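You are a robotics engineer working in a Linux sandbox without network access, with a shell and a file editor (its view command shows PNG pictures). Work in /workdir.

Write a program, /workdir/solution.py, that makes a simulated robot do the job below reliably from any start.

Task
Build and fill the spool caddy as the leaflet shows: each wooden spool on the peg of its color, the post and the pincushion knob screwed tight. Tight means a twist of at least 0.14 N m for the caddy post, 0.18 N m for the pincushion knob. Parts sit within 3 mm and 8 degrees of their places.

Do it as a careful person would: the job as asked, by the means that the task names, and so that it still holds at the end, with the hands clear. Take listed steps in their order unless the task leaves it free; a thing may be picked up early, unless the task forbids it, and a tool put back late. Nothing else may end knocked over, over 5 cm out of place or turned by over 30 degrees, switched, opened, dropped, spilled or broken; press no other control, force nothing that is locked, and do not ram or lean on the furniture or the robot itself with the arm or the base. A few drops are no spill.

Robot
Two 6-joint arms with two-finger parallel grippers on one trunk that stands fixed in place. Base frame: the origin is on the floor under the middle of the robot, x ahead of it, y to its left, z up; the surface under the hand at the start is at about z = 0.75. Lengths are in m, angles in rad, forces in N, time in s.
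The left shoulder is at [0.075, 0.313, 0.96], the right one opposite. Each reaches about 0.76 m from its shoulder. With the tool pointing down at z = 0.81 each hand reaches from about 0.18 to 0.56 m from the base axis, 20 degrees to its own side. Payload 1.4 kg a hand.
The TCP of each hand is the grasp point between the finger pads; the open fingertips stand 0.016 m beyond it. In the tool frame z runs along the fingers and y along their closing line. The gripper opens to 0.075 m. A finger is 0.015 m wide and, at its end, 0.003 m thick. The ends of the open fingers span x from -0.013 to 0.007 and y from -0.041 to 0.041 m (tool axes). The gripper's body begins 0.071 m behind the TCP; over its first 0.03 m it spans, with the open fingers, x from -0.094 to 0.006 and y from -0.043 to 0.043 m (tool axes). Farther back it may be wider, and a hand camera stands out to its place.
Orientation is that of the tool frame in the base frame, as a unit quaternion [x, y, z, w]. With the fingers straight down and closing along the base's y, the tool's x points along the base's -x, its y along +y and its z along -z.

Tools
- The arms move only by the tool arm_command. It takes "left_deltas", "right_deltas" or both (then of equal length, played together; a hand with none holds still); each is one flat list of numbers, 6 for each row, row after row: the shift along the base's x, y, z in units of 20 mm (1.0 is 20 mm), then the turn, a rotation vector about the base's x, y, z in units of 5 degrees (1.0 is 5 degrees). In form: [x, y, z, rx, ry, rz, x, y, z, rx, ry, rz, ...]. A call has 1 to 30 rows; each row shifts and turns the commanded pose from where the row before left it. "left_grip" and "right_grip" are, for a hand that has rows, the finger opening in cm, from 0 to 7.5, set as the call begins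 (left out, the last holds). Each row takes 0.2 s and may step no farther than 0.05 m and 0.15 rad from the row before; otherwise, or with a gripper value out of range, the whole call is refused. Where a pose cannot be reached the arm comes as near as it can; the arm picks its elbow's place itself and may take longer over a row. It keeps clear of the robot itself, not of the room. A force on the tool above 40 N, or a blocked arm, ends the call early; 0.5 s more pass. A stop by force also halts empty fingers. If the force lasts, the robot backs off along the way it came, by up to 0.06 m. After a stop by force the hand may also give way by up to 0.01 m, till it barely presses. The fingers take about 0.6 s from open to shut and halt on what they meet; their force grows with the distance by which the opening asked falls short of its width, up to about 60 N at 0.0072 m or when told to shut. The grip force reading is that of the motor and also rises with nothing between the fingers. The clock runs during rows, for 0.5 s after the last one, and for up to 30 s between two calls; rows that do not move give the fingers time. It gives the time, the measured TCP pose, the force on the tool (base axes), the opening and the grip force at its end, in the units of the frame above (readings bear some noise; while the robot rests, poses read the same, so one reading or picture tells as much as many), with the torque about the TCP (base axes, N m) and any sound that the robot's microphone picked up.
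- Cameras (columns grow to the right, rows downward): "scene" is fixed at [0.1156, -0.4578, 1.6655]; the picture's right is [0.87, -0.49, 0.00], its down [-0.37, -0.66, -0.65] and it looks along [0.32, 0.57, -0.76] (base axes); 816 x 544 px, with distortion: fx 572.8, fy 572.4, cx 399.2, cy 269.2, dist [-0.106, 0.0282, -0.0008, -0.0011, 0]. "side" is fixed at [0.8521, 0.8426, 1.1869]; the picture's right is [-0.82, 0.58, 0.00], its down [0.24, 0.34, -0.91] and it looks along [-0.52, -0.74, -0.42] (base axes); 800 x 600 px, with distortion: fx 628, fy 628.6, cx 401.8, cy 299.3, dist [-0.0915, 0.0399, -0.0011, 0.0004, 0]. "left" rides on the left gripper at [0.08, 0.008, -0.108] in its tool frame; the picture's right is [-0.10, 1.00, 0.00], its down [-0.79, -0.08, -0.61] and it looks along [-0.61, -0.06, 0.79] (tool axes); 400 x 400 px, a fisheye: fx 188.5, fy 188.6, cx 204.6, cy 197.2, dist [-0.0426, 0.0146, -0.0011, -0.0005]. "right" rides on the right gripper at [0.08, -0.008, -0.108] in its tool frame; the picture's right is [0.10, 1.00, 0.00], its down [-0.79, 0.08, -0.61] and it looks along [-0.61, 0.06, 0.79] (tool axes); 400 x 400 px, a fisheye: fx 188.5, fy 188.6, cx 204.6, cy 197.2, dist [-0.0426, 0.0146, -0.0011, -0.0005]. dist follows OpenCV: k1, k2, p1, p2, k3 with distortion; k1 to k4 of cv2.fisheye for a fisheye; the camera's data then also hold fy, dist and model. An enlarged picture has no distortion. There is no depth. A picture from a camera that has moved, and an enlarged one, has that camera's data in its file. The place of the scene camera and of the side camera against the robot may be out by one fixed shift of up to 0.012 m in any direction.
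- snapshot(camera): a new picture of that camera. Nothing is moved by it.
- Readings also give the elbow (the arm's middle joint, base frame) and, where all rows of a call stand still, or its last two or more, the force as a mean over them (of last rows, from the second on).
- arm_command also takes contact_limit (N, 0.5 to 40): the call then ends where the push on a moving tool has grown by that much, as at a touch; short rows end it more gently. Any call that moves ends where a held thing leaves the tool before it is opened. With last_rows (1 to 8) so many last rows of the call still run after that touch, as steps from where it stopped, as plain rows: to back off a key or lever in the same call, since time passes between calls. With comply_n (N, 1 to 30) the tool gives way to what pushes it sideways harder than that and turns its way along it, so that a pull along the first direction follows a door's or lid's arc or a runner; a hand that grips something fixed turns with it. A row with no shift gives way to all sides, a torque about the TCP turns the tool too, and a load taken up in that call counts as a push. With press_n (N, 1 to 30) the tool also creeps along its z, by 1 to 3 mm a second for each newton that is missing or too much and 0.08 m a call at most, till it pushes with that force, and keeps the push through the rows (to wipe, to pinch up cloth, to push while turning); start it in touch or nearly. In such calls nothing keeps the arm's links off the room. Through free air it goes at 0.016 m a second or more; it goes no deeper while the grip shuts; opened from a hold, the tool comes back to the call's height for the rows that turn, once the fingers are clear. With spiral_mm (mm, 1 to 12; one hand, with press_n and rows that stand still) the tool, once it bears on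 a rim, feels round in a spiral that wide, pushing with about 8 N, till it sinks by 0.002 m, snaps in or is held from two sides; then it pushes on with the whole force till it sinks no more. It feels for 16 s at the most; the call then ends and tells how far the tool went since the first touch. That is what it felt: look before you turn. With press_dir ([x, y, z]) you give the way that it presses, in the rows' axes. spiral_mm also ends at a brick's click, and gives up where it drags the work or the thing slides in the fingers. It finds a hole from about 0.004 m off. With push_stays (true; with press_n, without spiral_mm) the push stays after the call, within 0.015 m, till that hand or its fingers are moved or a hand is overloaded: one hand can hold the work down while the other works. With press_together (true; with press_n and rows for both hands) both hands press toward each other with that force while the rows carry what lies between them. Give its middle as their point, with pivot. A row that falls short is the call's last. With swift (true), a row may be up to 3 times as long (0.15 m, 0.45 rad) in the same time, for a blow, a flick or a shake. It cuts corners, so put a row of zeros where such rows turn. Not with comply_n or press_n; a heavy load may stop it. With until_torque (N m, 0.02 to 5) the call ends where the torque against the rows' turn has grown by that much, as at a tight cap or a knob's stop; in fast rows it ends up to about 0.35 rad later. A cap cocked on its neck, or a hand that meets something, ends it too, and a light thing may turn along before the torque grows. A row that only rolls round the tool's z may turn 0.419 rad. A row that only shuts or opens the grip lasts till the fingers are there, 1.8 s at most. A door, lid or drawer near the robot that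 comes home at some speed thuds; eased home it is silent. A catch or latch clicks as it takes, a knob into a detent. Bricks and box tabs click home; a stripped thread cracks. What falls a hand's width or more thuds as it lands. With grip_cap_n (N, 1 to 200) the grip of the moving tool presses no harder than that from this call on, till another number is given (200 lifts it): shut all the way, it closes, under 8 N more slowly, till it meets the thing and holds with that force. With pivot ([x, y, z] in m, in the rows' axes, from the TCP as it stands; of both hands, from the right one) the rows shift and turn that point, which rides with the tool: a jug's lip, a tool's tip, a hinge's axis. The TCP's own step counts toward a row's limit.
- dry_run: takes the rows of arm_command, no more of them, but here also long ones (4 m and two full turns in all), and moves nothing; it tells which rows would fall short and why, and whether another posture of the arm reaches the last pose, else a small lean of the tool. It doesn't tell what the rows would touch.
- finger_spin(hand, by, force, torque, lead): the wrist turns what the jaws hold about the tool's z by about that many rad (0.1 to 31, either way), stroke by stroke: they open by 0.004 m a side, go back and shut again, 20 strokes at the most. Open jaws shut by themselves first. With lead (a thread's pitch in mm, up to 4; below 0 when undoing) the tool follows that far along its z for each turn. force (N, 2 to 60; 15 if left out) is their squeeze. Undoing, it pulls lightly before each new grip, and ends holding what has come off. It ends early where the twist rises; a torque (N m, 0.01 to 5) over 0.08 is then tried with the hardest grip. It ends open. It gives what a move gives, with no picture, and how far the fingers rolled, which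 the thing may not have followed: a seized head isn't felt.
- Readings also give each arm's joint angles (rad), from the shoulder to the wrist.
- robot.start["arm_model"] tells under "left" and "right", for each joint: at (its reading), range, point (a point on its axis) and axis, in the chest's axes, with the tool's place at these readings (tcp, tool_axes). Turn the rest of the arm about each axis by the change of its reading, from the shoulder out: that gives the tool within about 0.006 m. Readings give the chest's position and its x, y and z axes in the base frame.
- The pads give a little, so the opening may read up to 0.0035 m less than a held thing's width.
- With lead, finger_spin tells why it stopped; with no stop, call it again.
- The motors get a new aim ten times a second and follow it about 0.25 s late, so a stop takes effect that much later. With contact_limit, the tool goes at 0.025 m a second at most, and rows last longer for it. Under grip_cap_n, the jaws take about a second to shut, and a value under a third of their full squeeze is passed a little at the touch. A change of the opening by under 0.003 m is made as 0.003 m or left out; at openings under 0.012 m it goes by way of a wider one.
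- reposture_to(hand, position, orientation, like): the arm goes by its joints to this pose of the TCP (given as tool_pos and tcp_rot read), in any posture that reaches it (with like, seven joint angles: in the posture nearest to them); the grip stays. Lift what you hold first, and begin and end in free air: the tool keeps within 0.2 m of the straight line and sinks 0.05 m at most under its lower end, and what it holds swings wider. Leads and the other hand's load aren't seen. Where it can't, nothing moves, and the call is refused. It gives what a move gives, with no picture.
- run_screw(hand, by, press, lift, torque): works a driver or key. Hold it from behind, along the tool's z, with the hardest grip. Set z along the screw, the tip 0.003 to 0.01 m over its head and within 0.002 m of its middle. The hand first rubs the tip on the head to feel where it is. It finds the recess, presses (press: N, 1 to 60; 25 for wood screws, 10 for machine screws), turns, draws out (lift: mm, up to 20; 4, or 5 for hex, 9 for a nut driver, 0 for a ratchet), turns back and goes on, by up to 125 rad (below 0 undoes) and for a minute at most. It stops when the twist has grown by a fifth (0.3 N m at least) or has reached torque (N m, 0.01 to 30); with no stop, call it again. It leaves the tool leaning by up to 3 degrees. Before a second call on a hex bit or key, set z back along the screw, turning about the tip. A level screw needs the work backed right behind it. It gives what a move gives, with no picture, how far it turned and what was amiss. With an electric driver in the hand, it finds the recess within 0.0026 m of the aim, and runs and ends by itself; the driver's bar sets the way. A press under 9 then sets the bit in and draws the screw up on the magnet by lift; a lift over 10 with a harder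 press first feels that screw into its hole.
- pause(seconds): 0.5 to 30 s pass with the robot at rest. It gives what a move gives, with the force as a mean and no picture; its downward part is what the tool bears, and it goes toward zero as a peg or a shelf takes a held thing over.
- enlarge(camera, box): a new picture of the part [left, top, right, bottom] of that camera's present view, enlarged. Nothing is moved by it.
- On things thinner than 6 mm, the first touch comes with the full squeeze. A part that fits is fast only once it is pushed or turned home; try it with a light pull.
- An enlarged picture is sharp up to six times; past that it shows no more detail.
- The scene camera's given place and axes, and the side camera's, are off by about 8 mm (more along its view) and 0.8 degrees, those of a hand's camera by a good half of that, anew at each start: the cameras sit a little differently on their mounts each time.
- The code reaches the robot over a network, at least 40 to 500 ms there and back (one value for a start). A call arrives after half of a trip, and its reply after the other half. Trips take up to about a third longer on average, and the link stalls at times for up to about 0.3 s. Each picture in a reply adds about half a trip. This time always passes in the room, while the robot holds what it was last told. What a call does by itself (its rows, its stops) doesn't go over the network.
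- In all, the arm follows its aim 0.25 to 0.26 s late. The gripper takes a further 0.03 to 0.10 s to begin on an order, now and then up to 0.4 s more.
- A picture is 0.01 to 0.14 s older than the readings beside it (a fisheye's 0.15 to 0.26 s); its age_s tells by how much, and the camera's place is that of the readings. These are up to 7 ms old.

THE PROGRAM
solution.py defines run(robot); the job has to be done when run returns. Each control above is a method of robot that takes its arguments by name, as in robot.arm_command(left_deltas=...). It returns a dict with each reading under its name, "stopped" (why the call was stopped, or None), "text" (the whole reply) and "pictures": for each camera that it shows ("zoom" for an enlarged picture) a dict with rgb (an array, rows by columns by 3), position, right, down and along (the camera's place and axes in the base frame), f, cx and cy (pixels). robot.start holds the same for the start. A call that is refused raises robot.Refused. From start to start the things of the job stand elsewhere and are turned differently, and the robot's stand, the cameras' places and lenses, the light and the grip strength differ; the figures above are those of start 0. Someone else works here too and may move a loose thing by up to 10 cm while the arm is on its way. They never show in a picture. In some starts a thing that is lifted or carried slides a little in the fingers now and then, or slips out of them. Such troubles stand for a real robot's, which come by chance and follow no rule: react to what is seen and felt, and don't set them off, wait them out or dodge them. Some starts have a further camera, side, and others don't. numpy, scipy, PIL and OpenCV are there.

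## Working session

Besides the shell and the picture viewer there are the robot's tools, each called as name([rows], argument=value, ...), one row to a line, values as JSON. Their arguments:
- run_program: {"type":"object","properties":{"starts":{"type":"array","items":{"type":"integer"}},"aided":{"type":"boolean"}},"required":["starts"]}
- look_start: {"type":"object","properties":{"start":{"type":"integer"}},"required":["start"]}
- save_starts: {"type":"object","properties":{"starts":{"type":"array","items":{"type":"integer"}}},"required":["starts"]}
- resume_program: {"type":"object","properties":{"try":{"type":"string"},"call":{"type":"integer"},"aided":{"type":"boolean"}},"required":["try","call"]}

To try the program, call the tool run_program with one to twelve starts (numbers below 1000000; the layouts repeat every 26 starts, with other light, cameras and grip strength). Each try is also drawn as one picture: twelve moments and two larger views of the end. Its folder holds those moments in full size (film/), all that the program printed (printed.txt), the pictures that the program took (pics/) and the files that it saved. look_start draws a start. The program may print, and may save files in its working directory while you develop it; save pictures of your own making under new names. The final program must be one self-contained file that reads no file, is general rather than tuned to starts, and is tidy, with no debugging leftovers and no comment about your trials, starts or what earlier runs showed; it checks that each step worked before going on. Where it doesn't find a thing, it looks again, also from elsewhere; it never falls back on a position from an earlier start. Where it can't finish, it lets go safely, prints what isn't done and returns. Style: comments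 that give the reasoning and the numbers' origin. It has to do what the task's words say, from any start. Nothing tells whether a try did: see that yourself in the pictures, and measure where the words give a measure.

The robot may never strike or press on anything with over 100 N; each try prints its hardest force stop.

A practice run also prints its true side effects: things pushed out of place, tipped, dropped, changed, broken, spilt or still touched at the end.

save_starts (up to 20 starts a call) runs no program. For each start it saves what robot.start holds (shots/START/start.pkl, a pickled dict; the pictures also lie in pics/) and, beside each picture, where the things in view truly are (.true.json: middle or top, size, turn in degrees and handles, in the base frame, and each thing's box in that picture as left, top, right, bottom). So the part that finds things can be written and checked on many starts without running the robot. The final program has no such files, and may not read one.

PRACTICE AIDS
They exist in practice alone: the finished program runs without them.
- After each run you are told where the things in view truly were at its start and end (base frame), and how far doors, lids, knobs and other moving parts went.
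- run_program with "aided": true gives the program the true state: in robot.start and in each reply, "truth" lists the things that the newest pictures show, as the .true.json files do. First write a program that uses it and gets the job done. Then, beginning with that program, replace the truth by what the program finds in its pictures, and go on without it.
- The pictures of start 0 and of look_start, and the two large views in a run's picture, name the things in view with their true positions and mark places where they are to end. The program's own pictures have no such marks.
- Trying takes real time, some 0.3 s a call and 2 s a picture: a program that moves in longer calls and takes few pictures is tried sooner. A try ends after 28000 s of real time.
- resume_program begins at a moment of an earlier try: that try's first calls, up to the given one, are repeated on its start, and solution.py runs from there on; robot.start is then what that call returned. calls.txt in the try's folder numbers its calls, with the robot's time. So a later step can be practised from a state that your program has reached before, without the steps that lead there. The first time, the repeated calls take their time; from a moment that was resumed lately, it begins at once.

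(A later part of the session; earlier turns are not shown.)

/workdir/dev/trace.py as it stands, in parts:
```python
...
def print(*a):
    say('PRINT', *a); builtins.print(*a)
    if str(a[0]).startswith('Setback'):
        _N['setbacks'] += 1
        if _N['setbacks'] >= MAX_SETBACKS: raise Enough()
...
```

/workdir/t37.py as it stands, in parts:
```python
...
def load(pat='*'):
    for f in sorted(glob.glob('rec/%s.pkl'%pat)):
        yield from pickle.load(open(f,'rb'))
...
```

run_program(starts=[0,3,4,5,7,8,9,10,14,15,38,39], aided=true)

```text
start 0: the program ran to its end; ended at 433 s after 308 calls; force stops 4, the hardest at 40 N; side effects: sc yellow is still touched; picture: runs/029_start0/film.png
truly, at the start (base frame, m): caddy base middle [0.523, 0.092, 0.775], turned -101.0 degrees; green wooden spool middle [0.516, 0.353, 0.779], turned -168.0 degrees; white wooden spool middle [0.47, 0.315, 0.779], turned 180.0 degrees; red wooden spool middle [0.697, 0.357, 0.77], turned 95.0 degrees; purple wooden spool middle [0.486, 0.437, 0.764], turned 4.0 degrees; yellow wooden spool middle [0.525, 0.298, 0.779], turned -5.0 degrees; blue wooden spool middle [0.638, 0.457, 0.77], turned -156.0 degrees; orange wooden spool middle [0.379, 0.264, 0.77], turned -92.0 degrees; upper caddy tier middle [0.498, -0.105, 0.769], turned -90.0 degrees; pink-wound steel bobbin middle [0.454, -0.234, 0.765], turned -163.0 degrees; pink-wound steel bobbin middle [0.506, -0.221, 0.765], turned -90.0 degrees; pink-wound steel bobbin middle [0.433, -0.338, 0.756], turned 144.0 degrees; brass thimble middle [0.548, -0.241, 0.77], turned 180.0 degrees; caddy post middle [0.612, 0.27, 0.772], turned -32.0 degrees; pincushion knob middle [0.601, -0.133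, 0.781], turned 55.0 degrees; spool board middle [0.53, 0.315, 0.754], turned -90.0 degrees
truly, at the end (base frame, m): caddy base middle [0.517, 0.091, 0.775], turned 135.0 degrees; green wooden spool middle [0.455, 0.069, 0.79], turned 158.0 degrees; white wooden spool middle [0.47, 0.315, 0.779], turned 180.0 degrees; red wooden spool middle [0.697, 0.357, 0.77], turned 95.0 degrees; purple wooden spool middle [0.486, 0.437, 0.764], turned 4.0 degrees; yellow wooden spool middle [0.563, 0.181, 0.97], turned -33.0 degrees; blue wooden spool middle [0.638, 0.457, 0.77], turned -156.0 degrees; orange wooden spool middle [0.379, 0.264, 0.77], turned -92.0 degrees; upper caddy tier middle [0.498, -0.105, 0.769], turned -90.0 degrees; pink-wound steel bobbin middle [0.454, -0.234, 0.765], turned -163.0 degrees; pink-wound steel bobbin middle [0.506, -0.221, 0.765], turned -90.0 degrees; pink-wound steel bobbin middle [0.433, -0.338, 0.756], turned 144.0 degrees; brass thimble middle [0.548, -0.241, 0.77], turned 180.0 degrees; caddy post middle [0.517, 0.091, 0.825], turned 13.0 degrees; pincushion knob middle [0.601, -0.133, 0.781], turned 55.0 degrees; spool board middle [0.53, 0.315, 0.754], turned -90.0 degrees
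Setback: the left arm was stopped: it cannot go on that way.
Setback: the left arm was stopped: it cannot go on that way.
Setback: the left arm was stopped: it cannot go on that way.
Setback: the left arm was stopped: it cannot go on that way.
Setback: the left arm was stopped: it cannot go on that way.
Setback: the left arm was stopped: stopped in row 5 (left hand): the force on the tool passed its limit at 40 N (the readings are from after the stop); the commanded pose is now the measured one.
Setback: the left arm was stopped: stopped in row 4 (left hand): the force on the tool passed its limit at 40 N (the readings are from after the stop); the commanded pose is now the measured one.
Setback: the left arm was stopped: stopped in row 3 (left hand): the force on the tool passed its limit at 40 N (the readings are from after the stop); the commanded pose is now the measured one.
Setback: the left arm was stopped: stopped in row 5 (left hand): the force on the tool passed its limit at 40 N (the readings are from after the stop); the commanded pose is now the measured one.

start 3: the program ran to its end; ended at 1555 s after 824 calls; force stops 2, the hardest at 40 N; side effects: none; picture: runs/029_start3/film.png
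truly, at the start (base frame, m): caddy base middle [0.549, 0.089, 0.775], turned -83.0 degrees; green wooden spool middle [0.45, 0.449, 0.764], turned 0.0 degrees; white wooden spool middle [0.47, 0.315, 0.779], turned 180.0 degrees; red wooden spool middle [0.311, 0.132, 0.77], turned 20.0 degrees; purple wooden spool middle [0.53, 0.375, 0.779], turned 180.0 degrees; yellow wooden spool middle [0.535, 0.33, 0.779], turned -88.0 degrees; blue wooden spool middle [0.32, 0.229, 0.77], turned -173.0 degrees; orange wooden spool middle [0.768, 0.338, 0.77], turned 170.0 degrees; upper caddy tier middle [0.498, -0.105, 0.769], turned -90.0 degrees; pink-wound steel bobbin middle [0.506, -0.24, 0.765], turned 119.0 degrees; pink-wound steel bobbin middle [0.525, -0.189, 0.765], turned -132.0 degrees; pink-wound steel bobbin middle [0.31, -0.027, 0.756], turned -35.0 degrees; brass thimble middle [0.637, -0.237, 0.77], turned -13.0 degrees; caddy post middle [0.57, 0.507, 0.764], turned 87.0 degrees; pincushion knob middle [0.377, -0.268, 0.772], turned 75.0 degrees; bobbin board middle [0.54, -0.145, 0.758], turned -90.0 degrees
truly, at the end (base frame, m): caddy base middle [0.55, 0.097, 0.775], turned -83.0 degrees; green wooden spool middle [0.613, 0.076, 0.79], turned -46.0 degrees; white wooden spool middle [0.503, 0.143, 0.79], turned -121.0 degrees; red wooden spool middle [0.485, 0.09, 0.79], turned -175.0 degrees; purple wooden spool middle [0.557, 0.163, 0.79], turned -125.0 degrees; yellow wooden spool middle [0.572, 0.036, 0.79], turned -51.0 degrees; blue wooden spool middle [0.606, 0.133, 0.79], turned -92.0 degrees; orange wooden spool middle [0.516, 0.042, 0.79], turned -90.0 degrees; upper caddy tier middle [0.55, 0.097, 0.861], turned 5.0 degrees;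 pink-wound steel bobbin middle [0.521, 0.122, 0.863], turned 67.0 degrees; pink-wound steel bobbin middle [0.58, 0.072, 0.863], turned 99.0 degrees; pink-wound steel bobbin middle [0.575, 0.126, 0.863], turned -115.0 degrees; brass thimble middle [0.525, 0.067, 0.868], turned 13.0 degrees; caddy post middle [0.55, 0.097, 0.825], turned -129.0 degrees; pincushion knob middle [0.55, 0.097, 0.89], turned -151.0 degrees; spool board middle [0.53, 0.315, 0.754], turned -90.0 degrees
Setback: the thimble does not sit right.
Setback: the right arm was stopped: stopped in row 3 (right hand): the force on the tool passed its limit at 40 N (the readings are from after the stop); the commanded pose is now the measured one.
Setback: the right arm was stopped: stopped in row 2 (right hand): the force on the tool passed its limit at 40 N (the readings are from after the stop); the commanded pose is now the measured one.
The caddy is built and filled.

start 4: the program ran to its end; ended at 1464 s after 813 calls; force stops 0; side effects: none; picture: runs/029_start4/film.png
truly, at the start (base frame, m): caddy base middle [0.521, 0.018, 0.775], turned -92.0 degrees; green wooden spool middle [0.46, 0.307, 0.779], turned -169.0 degrees; white wooden spool middle [0.472, 0.248, 0.779], turned -169.0 degrees; red wooden spool middle [0.609, 0.278, 0.779], turned 176.0 degrees; purple wooden spool middle [0.519, 0.318, 0.779], turned -169.0 degrees; yellow wooden spool middle [0.531, 0.26, 0.779], turned -169.0 degrees; blue wooden spool middle [0.681, 0.319, 0.77], turned 92.0 degrees; orange wooden spool middle [0.525, 0.471, 0.77], turned 166.0 degrees; upper caddy tier middle [0.498, -0.155, 0.769], turned -90.0 degrees; pink-wound steel bobbin middle [0.442, -0.285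, 0.765], turned -82.0 degrees; pink-wound steel bobbin middle [0.51, -0.297, 0.765], turned 20.0 degrees; pink-wound steel bobbin middle [0.3, -0.035, 0.756], turned -26.0 degrees; brass thimble middle [0.588, -0.299, 0.77], turned 146.0 degrees; caddy post middle [0.331, 0.377, 0.764], turned 156.0 degrees; pincushion knob middle [0.768, -0.232, 0.772], turned 23.0 degrees; spool board middle [0.531, 0.26, 0.754], turned -79.0 degrees
truly, at the end (base frame, m): caddy base middle [0.473, 0.048, 0.775], turned -85.0 degrees; green wooden spool middle [0.534, 0.025, 0.79], turned -83.0 degrees; white wooden spool middle [0.427, 0.096, 0.79], turned -104.0 degrees; red wooden spool middle [0.407, 0.043, 0.79], turned -79.0 degrees; purple wooden spool middle [0.482, 0.113, 0.79], turned -74.0 degrees; yellow wooden spool middle [0.492, -0.014, 0.79], turned -71.0 degrees; blue wooden spool middle [0.529, 0.081, 0.79], turned -161.0 degrees; orange wooden spool middle [0.436, -0.006, 0.79], turned -119.0 degrees; upper caddy tier middle [0.472, 0.048, 0.861], turned 94.0 degrees; pink-wound steel bobbin middle [0.443, 0.073, 0.863], turned -128.0 degrees; pink-wound steel bobbin middle [0.502, 0.022, 0.863], turned 159.0 degrees; pink-wound steel bobbin middle [0.498, 0.077, 0.863], turned -109.0 degrees; brass thimble middle [0.448, 0.02, 0.868], turned -158.0 degrees; caddy post middle [0.473, 0.048, 0.825], turned 148.0 degrees; pincushion knob middle [0.473, 0.048, 0.89], turned 165.0 degrees; spool board middle [0.531, 0.26, 0.754], turned -79.0 degrees
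Setback: the left arm was stopped: it cannot go on that way.
Setback: the left arm was stopped: it cannot go on that way.
The caddy is built and filled.

start 5: the program ran to its end; ended at 1657 s after 810 calls; force stops 0; side effects: none; picture: runs/029_start5/film.png
truly, at the start (base frame, m): caddy base middle [0.55, 0.078, 0.775], turned -88.0 degrees; green wooden spool middle [0.463, 0.401, 0.779], turned -176.0 degrees; white wooden spool middle [0.47, 0.315, 0.779], turned -180.0 degrees; red wooden spool middle [0.411, 0.248, 0.764], turned -91.0 degrees; purple wooden spool middle [0.532, 0.395, 0.779], turned 12.0 degrees; yellow wooden spool middle [0.521, 0.328, 0.779], turned -142.0 degrees; blue wooden spool middle [0.376, 0.15, 0.77], turned -135.0 degrees; orange wooden spool middle [0.483, 0.482, 0.77], turned -178.0 degrees; upper caddy tier middle [0.498, -0.105, 0.769], turned -90.0 degrees; pink-wound steel bobbin middle [0.479, -0.249, 0.765], turned -79.0 degrees; pink-wound steel bobbin middle [0.515, -0.205, 0.765], turned 180.0 degrees; pink-wound steel bobbin middle [0.624, -0.05, 0.765], turned -145.0 degrees; brass thimble middle [0.697, -0.17, 0.761], turned 1.0 degrees; caddy post middle [0.69, 0.374, 0.764], turned 125.0 degrees; pincushion knob middle [0.564, -0.302, 0.772], turned 157.0 degrees; spool board middle [0.53, 0.315, 0.754], turned -90.0 degrees
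truly, at the end (base frame, m): caddy base middle [0.553, 0.086, 0.775], turned -88.0 degrees; green wooden spool middle [0.613, 0.06, 0.79], turned -108.0 degrees; white wooden spool middle [0.511, 0.136, 0.79], turned -128.0 degrees; red wooden spool middle [0.487, 0.084, 0.79], turned 138.0 degrees; purple wooden spool middle [0.565, 0.15, 0.79], turned 54.0 degrees; yellow wooden spool middle [0.569, 0.023, 0.79], turned -70.0 degrees; blue wooden spool middle [0.611, 0.117, 0.79], turned -47.0 degrees; orange wooden spool middle [0.514, 0.034, 0.79], turned -117.0 degrees; upper caddy tier middle [0.553, 0.086, 0.861], turned 1.0 degrees; pink-wound steel bobbin middle [0.579, 0.114, 0.863], turned 115.0 degrees; pink-wound steel bobbin middle [0.525, 0.113, 0.863], turned 107.0 degrees; pink-wound steel bobbin middle [0.581, 0.059, 0.863], turned -28.0 degrees; brass thimble middle [0.528, 0.059, 0.868], turned 27.0 degrees; caddy post middle [0.553, 0.086, 0.825], turned 171.0 degrees; pincushion knob middle [0.553, 0.086, 0.89], turned -75.0 degrees; spool board middle [0.53, 0.315, 0.754], turned -90.0 degrees
The caddy is built and filled.

start 7: the program ran to its end; ended at 1616 s after 801 calls; force stops 0; side effects: none; picture: runs/029_start7/film.png
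truly, at the start (base frame, m): caddy base middle [0.522, 0.18, 0.775], turned -8.0 degrees; green wooden spool middle [0.47, 0.475, 0.779], turned 180.0 degrees; white wooden spool middle [0.456, 0.422, 0.779], turned 65.0 degrees; red wooden spool middle [0.441, 0.339, 0.779], turned 49.0 degrees; purple wooden spool middle [0.53, 0.475, 0.779], turned 180.0 degrees; yellow wooden spool middle [0.519, 0.394, 0.779], turned -140.0 degrees; blue wooden spool middle [0.506, 0.338, 0.779], turned -73.0 degrees; orange wooden spool middle [0.284, 0.422, 0.77], turned 84.0 degrees; upper caddy tier middle [0.498, -0.005, 0.769], turned -90.0 degrees; pink-wound steel bobbin middle [0.458, -0.13, 0.765], turned -22.0 degrees; pink-wound steel bobbin middle [0.515, -0.105, 0.765], turned -180.0 degrees; pink-wound steel bobbin middle [0.55, -0.163, 0.76], turned 177.0 degrees; brass thimble middle [0.306, 0.21, 0.761], turned -53.0 degrees; caddy post middle [0.594, 0.449, 0.773], turned -105.0 degrees; pincushion knob middle [0.694, -0.149, 0.772], turned -153.0 degrees; spool board middle [0.53, 0.415, 0.754], turned -90.0 degrees
truly, at the end (base frame, m): caddy base middle [0.523, 0.179, 0.775], turned -11.0 degrees; green wooden spool middle [0.561, 0.232, 0.79], turned -135.0 degrees; white wooden spool middle [0.465, 0.148, 0.79], turned 125.0 degrees; red wooden spool middle [0.511, 0.114, 0.79], turned 116.0 degrees; purple wooden spool middle [0.463, 0.206, 0.79], turned -119.0 degrees; yellow wooden spool middle [0.588, 0.182, 0.79], turned -59.0 degrees; blue wooden spool middle [0.506, 0.243, 0.79], turned 0.0 degrees; orange wooden spool middle [0.566, 0.129, 0.79], turned 74.0 degrees; upper caddy tier middle [0.523, 0.178, 0.861], turned -10.0 degrees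; pink-wound steel bobbin middle [0.555, 0.2, 0.863], turned -97.0 degrees; pink-wound steel bobbin middle [0.492, 0.156, 0.863], turned -179.0 degrees; pink-wound steel bobbin middle [0.501, 0.21, 0.863], turned 161.0 degrees; brass thimble middle [0.546, 0.148, 0.868], turned 0.0 degrees; caddy post middle [0.523, 0.179, 0.825], turned -121.0 degrees; pincushion knob middle [0.523, 0.179, 0.89], turned -47.0 degrees; spool board middle [0.53, 0.415, 0.754], turned -90.0 degrees
The caddy is built and filled.

start 8: the program ran to its end; ended at 1716 s after 868 calls; force stops 0; side effects: none; picture: runs/029_start8/film.png
truly, at the start (base frame, m): caddy base middle [0.552, 0.139, 0.775], turned -90.0 degrees; green wooden spool middle [0.45, 0.426, 0.779], turned 28.0 degrees; white wooden spool middle [0.47, 0.365, 0.779], turned 180.0 degrees; red wooden spool middle [0.358, 0.498, 0.77], turned -51.0 degrees; purple wooden spool middle [0.536, 0.443, 0.779], turned 14.0 degrees; yellow wooden spool middle [0.53, 0.365, 0.779], turned 180.0 degrees; blue wooden spool middle [0.708, 0.378, 0.77], turned -35.0 degrees; orange wooden spool middle [0.613, 0.333, 0.779], turned -136.0 degrees; upper caddy tier middle [0.498, -0.055, 0.769], turned -90.0 degrees; pink-wound steel bobbin middle [0.498, -0.215, 0.76], turned 7.0 degrees; pink-wound steel bobbin middle [0.446, -0.168, 0.765], turned 159.0 degrees; pink-wound steel bobbin middle [0.632, -0.041, 0.765], turned -173.0 degrees; brass thimble middle [0.579, 0.009, 0.77], turned 42.0 degrees; caddy post middle [0.397, 0.282, 0.764], turned 102.0 degrees; pincushion knob middle [0.352, -0.241, 0.772], turned -168.0 degrees; spool board middle [0.53, 0.365, 0.754], turned -90.0 degrees
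truly, at the end (base frame, m): caddy base middle [0.551, 0.145, 0.775], turned -90.0 degrees; green wooden spool middle [0.61, 0.116, 0.79], turned 98.0 degrees; white wooden spool middle [0.509, 0.197, 0.79], turned -138.0 degrees; red wooden spool middle [0.485, 0.146, 0.79], turned 19.0 degrees; purple wooden spool middle [0.565, 0.21, 0.79], turned 64.0 degrees; yellow wooden spool middle [0.565, 0.081, 0.79], turned -99.0 degrees; blue wooden spool middle [0.61, 0.173, 0.79], turned 77.0 degrees; orange wooden spool middle [0.509, 0.094, 0.79], turned -47.0 degrees; upper caddy tier middle [0.551, 0.145, 0.861], turned 89.0 degrees; pink-wound steel bobbin middle [0.578, 0.172, 0.863], turned -132.0 degrees; pink-wound steel bobbin middle [0.578, 0.118, 0.863], turned -73.0 degrees; pink-wound steel bobbin middle [0.524, 0.173, 0.863], turned 97.0 degrees; brass thimble middle [0.524, 0.119, 0.868], turned 46.0 degrees; caddy post middle [0.551, 0.145, 0.825], turned 108.0 degrees; pincushion knob middle [0.551, 0.145, 0.89], turned -30.0 degrees; spool board middle [0.53, 0.365, 0.754], turned -90.0 degrees
Setback: the left arm was stopped: it cannot go on that way.
Setback: the left arm was stopped: it cannot go on that way.
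The caddy is built and filled.

start 9: the program ran to its end; ended at 1613 s after 781 calls; force stops 0; side effects: none; picture: runs/029_start9/film.png
truly, at the start (base frame, m): caddy base middle [0.546, 0.125, 0.775], turned -97.0 degrees; green wooden spool middle [0.463, 0.439, 0.779], turned 179.0 degrees; white wooden spool middle [0.461, 0.379, 0.779], turned 179.0 degrees; red wooden spool middle [0.648, 0.49, 0.77], turned -100.0 degrees; purple wooden spool middle [0.459, 0.507, 0.764], turned -179.0 degrees; yellow wooden spool middle [0.521, 0.377, 0.779], turned 179.0 degrees; blue wooden spool middle [0.753, 0.41, 0.77], turned 105.0 degrees; orange wooden spool middle [0.302, 0.156, 0.77], turned 117.0 degrees; upper caddy tier middle [0.538, -0.064, 0.769], turned -20.0 degrees; pink-wound steel bobbin middle [0.451, -0.165, 0.765], turned 52.0 degrees; pink-wound steel bobbin middle [0.501, -0.158, 0.765], turned 16.0 degrees; pink-wound steel bobbin middle [0.415, 0.089, 0.756], turned 36.0 degrees; brass thimble middle [0.368, -0.226, 0.761], turned 156.0 degrees; caddy post middle [0.575, 0.308, 0.773], turned 36.0 degrees; pincushion knob middle [0.729, -0.154, 0.772], turned -160.0 degrees; bobbin board middle [0.54, -0.095, 0.758], turned -90.0 degrees
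truly, at the end (base frame, m): caddy base middle [0.546, 0.127, 0.775], turned -92.0 degrees; green wooden spool middle [0.605, 0.097, 0.79], turned -100.0 degrees; white wooden spool middle [0.506, 0.179, 0.79], turned -73.0 degrees; red wooden spool middle [0.48, 0.129, 0.79], turned -10.0 degrees; purple wooden spool middle [0.562, 0.19, 0.79], turned 23.0 degrees; yellow wooden spool middle [0.559, 0.063, 0.79], turned -83.0 degrees; blue wooden spool middle [0.606, 0.154, 0.79], turned -152.0 degrees; orange wooden spool middle [0.503, 0.077, 0.79], turned -71.0 degrees; upper caddy tier middle [0.546, 0.127, 0.861], turned 88.0 degrees; pink-wound steel bobbin middle [0.574, 0.154, 0.863], turned -64.0 degrees; pink-wound steel bobbin middle [0.519, 0.156, 0.863], turned -56.0 degrees; pink-wound steel bobbin middle [0.572, 0.099, 0.863], turned 97.0 degrees; brass thimble middle [0.519, 0.099, 0.868], turned -119.0 degrees; caddy post middle [0.546, 0.127, 0.825], turned 159.0 degrees; pincushion knob middle [0.546, 0.127, 0.89], turned -16.0 degrees; spool board middle [0.521, 0.377, 0.754], turned -91.0 degrees
The caddy is built and filled.

start 10: the program ran to its end; ended at 908 s after 574 calls; force stops 0; side effects: none; picture: runs/029_start10/film.png
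truly, at the start (base frame, m): caddy base middle [0.544, 0.101, 0.775], turned -98.0 degrees; green wooden spool middle [0.515, 0.408, 0.779], turned -172.0 degrees; white wooden spool middle [0.47, 0.315, 0.779], turned 180.0 degrees; red wooden spool middle [0.317, 0.155, 0.77], turned -33.0 degrees; purple wooden spool middle [0.446, 0.373, 0.779], turned -63.0 degrees; yellow wooden spool middle [0.53, 0.315, 0.779], turned 180.0 degrees; blue wooden spool middle [0.572, 0.45, 0.77], turned 71.0 degrees; orange wooden spool middle [0.298, 0.418, 0.77], turned 97.0 degrees; upper caddy tier middle [0.498, -0.105, 0.769], turned -90.0 degrees; pink-wound steel bobbin middle [0.465, -0.205, 0.765], turned 180.0 degrees; pink-wound steel bobbin middle [0.515, -0.205, 0.765], turned 180.0 degrees; pink-wound steel bobbin middle [0.323, 0.015, 0.756], turned 67.0 degrees; brass thimble middle [0.63, -0.332, 0.761], turned 3.0 degrees; caddy post middle [0.303, 0.216, 0.764], turned -43.0 degrees; pincushion knob middle [0.745, -0.172, 0.772], turned 64.0 degrees; spool board middle [0.53, 0.315, 0.754], turned -90.0 degrees
truly, at the end (base frame, m): caddy base middle [0.535, 0.106, 0.775], turned 155.0 degrees; green wooden spool middle [0.484, 0.064, 0.79], turned 156.0 degrees; white wooden spool middle [0.599, 0.122, 0.79], turned 116.0 degrees; red wooden spool middle [0.562, 0.165, 0.79], turned 12.0 degrees; purple wooden spool middle [0.587, 0.066, 0.79], turned -87.0 degrees; yellow wooden spool middle [0.47, 0.119, 0.79], turned 156.0 degrees; blue wooden spool middle [0.536, 0.04, 0.79], turned 47.0 degrees; orange wooden spool middle [0.505, 0.165, 0.79], turned 12.0 degrees; upper caddy tier middle [0.535, 0.106, 0.861], turned -115.0 degrees; pink-wound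 steel bobbin middle [0.465, -0.205, 0.765], turned 180.0 degrees; pink-wound steel bobbin middle [0.515, -0.205, 0.765], turned 180.0 degrees; pink-wound steel bobbin middle [0.323, 0.015, 0.756], turned 67.0 degrees; brass thimble middle [0.63, -0.332, 0.761], turned 3.0 degrees; caddy post middle [0.535, 0.106, 0.825], turned 91.0 degrees; pincushion knob middle [0.745, -0.172, 0.772], turned 64.0 degrees; bobbin board middle [0.54, -0.145, 0.758], turned -90.0 degrees
Setback: the left arm was stopped: it cannot go on that way.
Setback: no hand can get at the pincushion knob.
Setback: no hand can get at the pincushion knob.
Setback: no hand can get at the pincushion knob.
Setback: no hand can get at the pincushion knob.
Setback: no hand can get at the pincushion knob.
Setback: the right arm was stopped: stopped in row 23 (right hand): the arm was blocked; the commanded pose is now the measured one.
Setback: no hand can get at the pincushion knob.
Setback: no hand can get at the pincushion knob.

start 14: the program ran to its end; ended at 2158 s after 990 calls; force stops 0; side effects: none; picture: runs/029_start14/film.png
truly, at the start (base frame, m): caddy base middle [0.546, -0.03, 0.775], turned -86.0 degrees; green wooden spool middle [0.506, 0.338, 0.764], turned 2.0 degrees; white wooden spool middle [0.453, 0.228, 0.779], turned 126.0 degrees; red wooden spool middle [0.473, 0.085, 0.764], turned -177.0 degrees; purple wooden spool middle [0.529, 0.258, 0.779], turned -172.0 degrees; yellow wooden spool middle [0.53, 0.215, 0.779], turned 180.0 degrees; blue wooden spool middle [0.381, 0.312, 0.77], turned -172.0 degrees; orange wooden spool middle [0.502, 0.38, 0.77], turned -10.0 degrees; upper caddy tier middle [0.498, -0.205, 0.769], turned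 -90.0 degrees; pink-wound steel bobbin middle [0.488, -0.301, 0.765], turned -30.0 degrees; pink-wound steel bobbin middle [0.529, -0.343, 0.765], turned 12.0 degrees; pink-wound steel bobbin middle [0.477, -0.368, 0.756], turned 115.0 degrees; brass thimble middle [0.609, -0.265, 0.77], turned 96.0 degrees; caddy post middle [0.544, 0.352, 0.764], turned -24.0 degrees; pincushion knob middle [0.781, -0.304, 0.772], turned 45.0 degrees; spool board middle [0.53, 0.215, 0.754], turned -90.0 degrees
truly, at the end (base frame, m): caddy base middle [0.546, -0.022, 0.775], turned -86.0 degrees; green wooden spool middle [0.607, -0.046, 0.79], turned 169.0 degrees; white wooden spool middle [0.502, 0.026, 0.79], turned 29.0 degrees; red wooden spool middle [0.481, -0.027, 0.79], turned 58.0 degrees; purple wooden spool middle [0.556, 0.043, 0.79], turned 86.0 degrees; yellow wooden spool middle [0.565, -0.085, 0.79], turned -94.0 degrees; blue wooden spool middle [0.603, 0.01, 0.79], turned 84.0 degrees; orange wooden spool middle [0.508, -0.076, 0.79], turned 94.0 degrees; upper caddy tier middle [0.546, -0.022, 0.861], turned -176.0 degrees; pink-wound steel bobbin middle [0.571, 0.007, 0.863], turned -142.0 degrees; pink-wound steel bobbin middle [0.575, -0.047, 0.863], turned 147.0 degrees; pink-wound steel bobbin middle [0.517, 0.004, 0.863], turned 158.0 degrees; brass thimble middle [0.521, -0.051, 0.868], turned 162.0 degrees; caddy post middle [0.546, -0.022, 0.825], turned 47.0 degrees; pincushion knob middle [0.546, -0.022, 0.89], turned 16.0 degrees; spool board middle [0.53, 0.215, 0.754], turned -90.0 degrees
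Setback: no hand can get at the pincushion knob.
Setback: no hand can get at the pincushion knob.
The caddy is built and filled.

start 15: the program ran to its end; ended at 884 s after 539 calls; force stops 0; side effects: none; picture: runs/029_start15/film.png
truly, at the start (base frame, m): caddy base middle [0.517, 0.115, 0.775], turned -89.0 degrees; green wooden spool middle [0.518, 0.453, 0.779], turned -14.0 degrees; white wooden spool middle [0.47, 0.356, 0.779], turned -39.0 degrees; red wooden spool middle [0.59, 0.409, 0.779], turned 97.0 degrees; purple wooden spool middle [0.458, 0.447, 0.779], turned -92.0 degrees; yellow wooden spool middle [0.53, 0.365, 0.779], turned -180.0 degrees; blue wooden spool middle [0.478, 0.287, 0.779], turned 74.0 degrees; orange wooden spool middle [0.656, 0.348, 0.764], turned -88.0 degrees; upper caddy tier middle [0.507, -0.065, 0.769], turned 96.0 degrees; pink-wound steel bobbin middle [0.465, -0.155, 0.765], turned -180.0 degrees; pink-wound steel bobbin middle [0.525, -0.166, 0.765], turned 43.0 degrees; pink-wound steel bobbin middle [0.611, -0.118, 0.765], turned -127.0 degrees; brass thimble middle [0.359, -0.227, 0.761], turned 111.0 degrees; caddy post middle [0.602, 0.473, 0.771], turned 55.0 degrees; pincushion knob middle [0.706, -0.18, 0.772], turned -123.0 degrees; spool board middle [0.53, 0.365, 0.754], turned -90.0 degrees
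truly, at the end (base frame, m): caddy base middle [0.514, 0.114, 0.775], turned -71.0 degrees; green wooden spool middle [0.579, 0.107, 0.79], turned 85.0 degrees; white wooden spool middle [0.569, 0.368, 0.779], turned -37.0 degrees; red wooden spool middle [0.451, 0.093, 0.79], turned 64.0 degrees; purple wooden spool middle [0.458, 0.447, 0.779], turned -92.0 degrees; yellow wooden spool middle [0.548, 0.058, 0.79], turned -72.0 degrees; blue wooden spool middle [0.478, 0.287, 0.779], turned 74.0 degrees; orange wooden spool middle [0.491, 0.053, 0.79], turned -156.0 degrees; upper caddy tier middle [0.507, -0.065, 0.769], turned 96.0 degrees; pink-wound steel bobbin middle [0.465, -0.155, 0.765], turned -180.0 degrees; pink-wound steel bobbin middle [0.525, -0.166, 0.765], turned 43.0 degrees; pink-wound steel bobbin middle [0.611, -0.118, 0.765], turned -127.0 degrees; brass thimble middle [0.359, -0.227, 0.761], turned 111.0 degrees; caddy post middle [0.514, 0.114, 0.825], turned -111.0 degrees; pincushion knob middle [0.706, -0.18, 0.772], turned -123.0 degrees; spool board middle [0.53, 0.365, 0.754], turned -90.0 degrees
Setback: the left arm was stopped: it cannot go on that way.
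Setback: no hand can get at the white spool.
Setback: no hand can get at the white spool.
Setback: no hand can get at the white spool.
Setback: no hand can get at the white spool.
Setback: no hand can get at the white spool.
Setback: no hand can get at the white spool.
Setback: no hand can get at the white spool.
Setback: no hand can get at the white spool.

start 38: the program ran to its end; ended at 2810 s after 1280 calls; force stops 0; side effects: none; picture: runs/029_start38/film.png
truly, at the start (base frame, m): caddy base middle [0.52, 0.293, 0.775], turned -45.0 degrees; green wooden spool middle [0.23, 0.478, 0.77], turned 175.0 degrees; white wooden spool middle [0.322, 0.414, 0.779], turned -135.0 degrees; red wooden spool middle [0.428, 0.571, 0.77], turned -132.0 degrees; purple wooden spool middle [0.299, 0.494, 0.779], turned 43.0 degrees; yellow wooden spool middle [0.364, 0.456, 0.779], turned -135.0 degrees; blue wooden spool middle [0.437, 0.406, 0.779], turned 122.0 degrees; orange wooden spool middle [0.354, 0.299, 0.77], turned 138.0 degrees; upper caddy tier middle [0.639, 0.136, 0.769], turned -45.0 degrees; pink-wound steel bobbin middle [0.709, -0.019, 0.76], turned -144.0 degrees; pink-wound steel bobbin middle [0.695, 0.083, 0.765], turned -124.0 degrees; pink-wound steel bobbin middle [0.696, 0.242, 0.765], turned -122.0 degrees; brass thimble middle [0.534, 0.116, 0.761], turned -63.0 degrees; caddy post middle [0.493, 0.482, 0.764], turned 35.0 degrees; pincushion knob middle [0.444, 0.113, 0.772], turned -111.0 degrees; spool board middle [0.364, 0.456, 0.754], turned -45.0 degrees
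truly, at the end (base frame, m): caddy base middle [0.516, 0.295, 0.775], turned 15.0 degrees; green wooden spool middle [0.527, 0.36, 0.79], turned -99.0 degrees; white wooden spool middle [0.477, 0.242, 0.79], turned 31.0 degrees; red wooden spool middle [0.533, 0.232, 0.79], turned 13.0 degrees; purple wooden spool middle [0.45, 0.292, 0.79], turned -161.0 degrees; yellow wooden spool middle [0.574, 0.327, 0.79], turned 23.0 degrees; blue wooden spool middle [0.473, 0.345, 0.79], turned -43.0 degrees; orange wooden spool middle [0.576, 0.27, 0.79], turned -56.0 degrees; upper caddy tier middle [0.516, 0.295, 0.861], turned -156.0 degrees; pink-wound steel bobbin middle [0.263, 0.188, 0.76], turned -71.0 degrees; pink-wound steel bobbin middle [0.53, 0.331, 0.863], turned 157.0 degrees; pink-wound steel bobbin middle [0.44, 0.433, 0.765], turned 49.0 degrees; brass thimble middle [0.534, 0.116, 0.761], turned -63.0 degrees; caddy post middle [0.516, 0.295, 0.825], turned -38.0 degrees; pincushion knob middle [0.516, 0.295, 0.891], turned 87.0 degrees; spool board middle [0.364, 0.456, 0.754], turned -45.0 degrees
Setback: no hand can get at the bobbin.
Setback: no hand can get at the bobbin.
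Setback: no hand can get at the bobbin.
Setback: the fingers missed the bobbin.
Setback: the bobbin does not go onto its peg.
Setback: the bobbin does not go onto its peg.
Setback: the bobbin does not go onto its peg.
Setback: the bobbin does not go onto its peg.

start 39: the program ran to its end; ended at 2217 s after 1506 calls; force stops 0; side effects: none; picture: runs/029_start39/film.png
truly, at the start (base frame, m): caddy base middle [0.541, 0.189, 0.775], turned -90.0 degrees; green wooden spool middle [0.472, 0.538, 0.764], turned 0.0 degrees; white wooden spool middle [0.469, 0.428, 0.779], turned -28.0 degrees; red wooden spool middle [0.39, 0.297, 0.77], turned -17.0 degrees; purple wooden spool middle [0.532, 0.477, 0.779], turned -178.0 degrees; yellow wooden spool middle [0.533, 0.417, 0.779], turned -178.0 degrees; blue wooden spool middle [0.406, 0.116, 0.77], turned -110.0 degrees; orange wooden spool middle [0.725, 0.485, 0.77], turned -21.0 degrees; upper caddy tier middle [0.562, -0.005, 0.769], turned 118.0 degrees; pink-wound steel bobbin middle [0.511, -0.135, 0.765], turned 70.0 degrees; pink-wound steel bobbin middle [0.463, -0.149, 0.765], turned -77.0 degrees; pink-wound steel bobbin middle [0.37, 0.066, 0.756], turned -76.0 degrees; brass thimble middle [0.514, -0.203, 0.761], turned -179.0 degrees; caddy post middle [0.576, 0.324, 0.771], turned -161.0 degrees; pincushion knob middle [0.752, -0.11, 0.772], turned -59.0 degrees; spool board middle [0.533, 0.417, 0.754], turned -88.0 degrees
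truly, at the end (base frame, m): caddy base middle [0.542, 0.194, 0.775], turned -84.0 degrees; green wooden spool middle [0.604, 0.172, 0.79], turned -99.0 degrees; white wooden spool middle [0.496, 0.241, 0.79], turned 81.0 degrees; red wooden spool middle [0.477, 0.188, 0.79], turned 92.0 degrees; purple wooden spool middle [0.55, 0.259, 0.79], turned -34.0 degrees; yellow wooden spool middle [0.564, 0.132, 0.79], turned -140.0 degrees; blue wooden spool middle [0.598, 0.229, 0.79], turned 45.0 degrees; orange wooden spool middle [0.507, 0.139, 0.79], turned 46.0 degrees; upper caddy tier middle [0.542, 0.194, 0.861], turned -84.0 degrees; pink-wound steel bobbin middle [0.513, 0.218, 0.863], turned -6.0 degrees; pink-wound steel bobbin middle [0.567, 0.223, 0.863], turned -152.0 degrees; pink-wound steel bobbin middle [0.572, 0.169, 0.863], turned -19.0 degrees; brass thimble middle [0.518, 0.165, 0.868], turned -71.0 degrees; caddy post middle [0.542, 0.194, 0.825], turned 74.0 degrees; pincushion knob middle [0.542, 0.194, 0.89], turned 71.0 degrees; spool board middle [0.533, 0.417, 0.754], turned -88.0 degrees
Setback: the left arm was stopped: stopped in row 7 (left hand): the held thing left the tool; the commanded pose is now the measured one.
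Setback: the thimble does not sit right.
Setback: no hand can get at the blue spool.
Setback: the hand does not get down to the blue spool.
Setback: the fingers missed the blue spool.
Setback: the left hand has no clear way.
Not done: blue spool.
```

```bash
cd /workdir; cat t34.py; cat > t47.py <<'E'
# texts of calls that fell short
import pickle,sys,re,numpy as np
from lib import *
np.set_printoptions(precision=2,suppress=True,linewidth=200)
def log(run):
    f=open('runs/%s/log.pkl'%run,'rb')
    while 1:
        try: yield pickle.load(f)
        except EOFError: return
if __name__=='__main__':
  for run in sys.argv[1:]:
    prev=None
    for n,(name,k,r) in enumerate(log(run)):
        if 'refused' in r: print(run,n,'REFUSED',r['refused'][:150]); continue
        if n and (r.get('stopped') or 'out of reach' in r.get('text','')):
            a='left' if 'left_deltas' in k else 'right'
            print(run[9:],n,len(k.get(a+'_deltas',[]))//6,'rows',np.array(prev[a+'_tool_pos']),'->',np.array(r[a+'_tool_pos']),np.array(r[a+'_joint angles']),r['text'].split('\n')[0][:230])
        if 'left_tool_pos' in r: prev=r
E
python3 t47.py 029_start{0,4,8,10,15} | cut -c1-420
```

```text
from replay import *
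import glob,re,pickle,os
from lib import *
np.set_printoptions(precision=3,suppress=True,linewidth=200)
ok=[];bad=[]
for d in sorted(glob.glob('runs/02[4-7]_start*')):
    if not os.path.exists(d+'/log.pkl'): continue
    for n,(name,k,r) in enumerate(load(d)):
        if name!='arm_command' or 'refused' in r: continue
        for a,sd in (('left',1),('right',-1)):
            if a+'_deltas' not in k: continue
            T=pose(Rotation.from_quat(r[a+'_tcp_rot']).as_matrix(),r[a+'_tool_pos']); m=np.array([0.06,0.3*sd,0.96])
            cam=(T@np.r_[0.08,0,-0.108,1])[:3]; q=joints_for(T,m)
            row=(d[5:],n,a,T[:3,3]*[1,sd,1],cam*[1,sd,1],round(length((cam-m)[:2]),3),q.round(2))
            mm=re.search(r'out of reach[^\n]*',r['text'])
            if mm: print(*row,mm.group(0)[60:130])
            elif cam[0]<0.2 and cam[2]<0.95: ok.append(row)
for row in sorted(ok,key=lambda r:r[5])[:8]: print('ok',*row)
for row in sorted(ok,key=lambda r:r[4][0])[:8]: print('ok',*row)
0 283 24 rows [0.46 0.12 0.85] -> [0.43 0.2  0.94] [ 0.08  0.73  0.    1.07  1.45  1.06 -0.25] clock: 405.1
0 286 5 rows [0.44 0.2  0.94] -> [0.45 0.2  0.96] [ 0.08  0.73  0.    0.99  1.45  1.06 -0.25] clock: 408.2
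0 289 5 rows [0.46 0.2  0.96] -> [0.48 0.19 0.98] [ 0.08  0.73  0.    0.88  1.44  1.06 -0.24] clock: 411.6
0 292 5 rows [0.48 0.19 0.99] -> [0.5  0.19 1.  ] [ 0.08  0.76  0.    0.74  1.42  1.06 -0.24] clock: 414.6
0 295 5 rows [0.52 0.19 1.01] -> [0.55 0.19 1.03] [ 0.07  0.82  0.    0.52  1.35  1.06 -0.24] clock: 417.6
0 298 5 rows [0.56 0.19 1.04] -> [0.57 0.19 1.05] [ 0.07  0.84  0.    0.45  1.29  1.06 -0.23] clock: 421.4
0 301 5 rows [0.57 0.19 1.05] -> [0.57 0.19 1.02] [ 0.07  0.9   0.    0.44  1.3   1.06 -0.23] clock: 424.6
0 304 5 rows [0.58 0.19 1.02] -> [0.58 0.19 0.99] [ 0.07  0.95  0.    0.45  1.29  1.05 -0.22] clock: 428.6
0 307 5 rows [0.57 0.19 1.  ] -> [0.58 0.19 1.01] [ 0.07  0.94  0.    0.43  1.29  1.05 -0.22] clock: 432.1
4 110 18 rows [0.51 0.02 0.85] -> [0.44 0.01 0.94] [ 0.92  0.54  0.    2.38 -1.48  2.49  0.3 ] clock: 153.1
4 256 26 rows [ 0.5  -0.    0.94] -> [0.46 0.01 0.94] [ 0.3   1.14  0.    0.68  1.54  0.09 -1.2 ] clock: 442.8
8 256 25 rows [0.46 0.1  0.91] -> [0.54 0.07 0.83] [0.69 1.35 0.   0.45 1.53 2.66 2.04] clock: 477.9
8 335 14 rows [0.47 0.13 0.85] -> [0.48 0.11 0.96] [ 0.79  0.55  0.    2.17 -1.18  3.08  0.82] clock: 605.9
8 763 3 rows [0.55 0.1  0.87] -> [0.55 0.1  0.87] [ 0.57  1.03  0.    0.93  0.39  1.03 -0.41] clock: 1485.0
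10 337 11 rows [0.31 0.15 0.83] -> [0.31 0.15 0.82] [ 0.59 -0.01  0.    2.61 -0.03  1.78  0.37] clock: 535.2
10 552 23 rows [ 0.75 -0.17  0.84] -> [ 0.27 -0.4   1.03] [-0.59 -0.26  0.    1.86  1.33  1.15 -0.99] clock: 845.4
15 350 25 rows [0.47 0.08 0.92] -> [0.48 0.08 0.95] [0.82 0.93 0.   0.97 1.49 2.94 1.62] clock: 651.2
```

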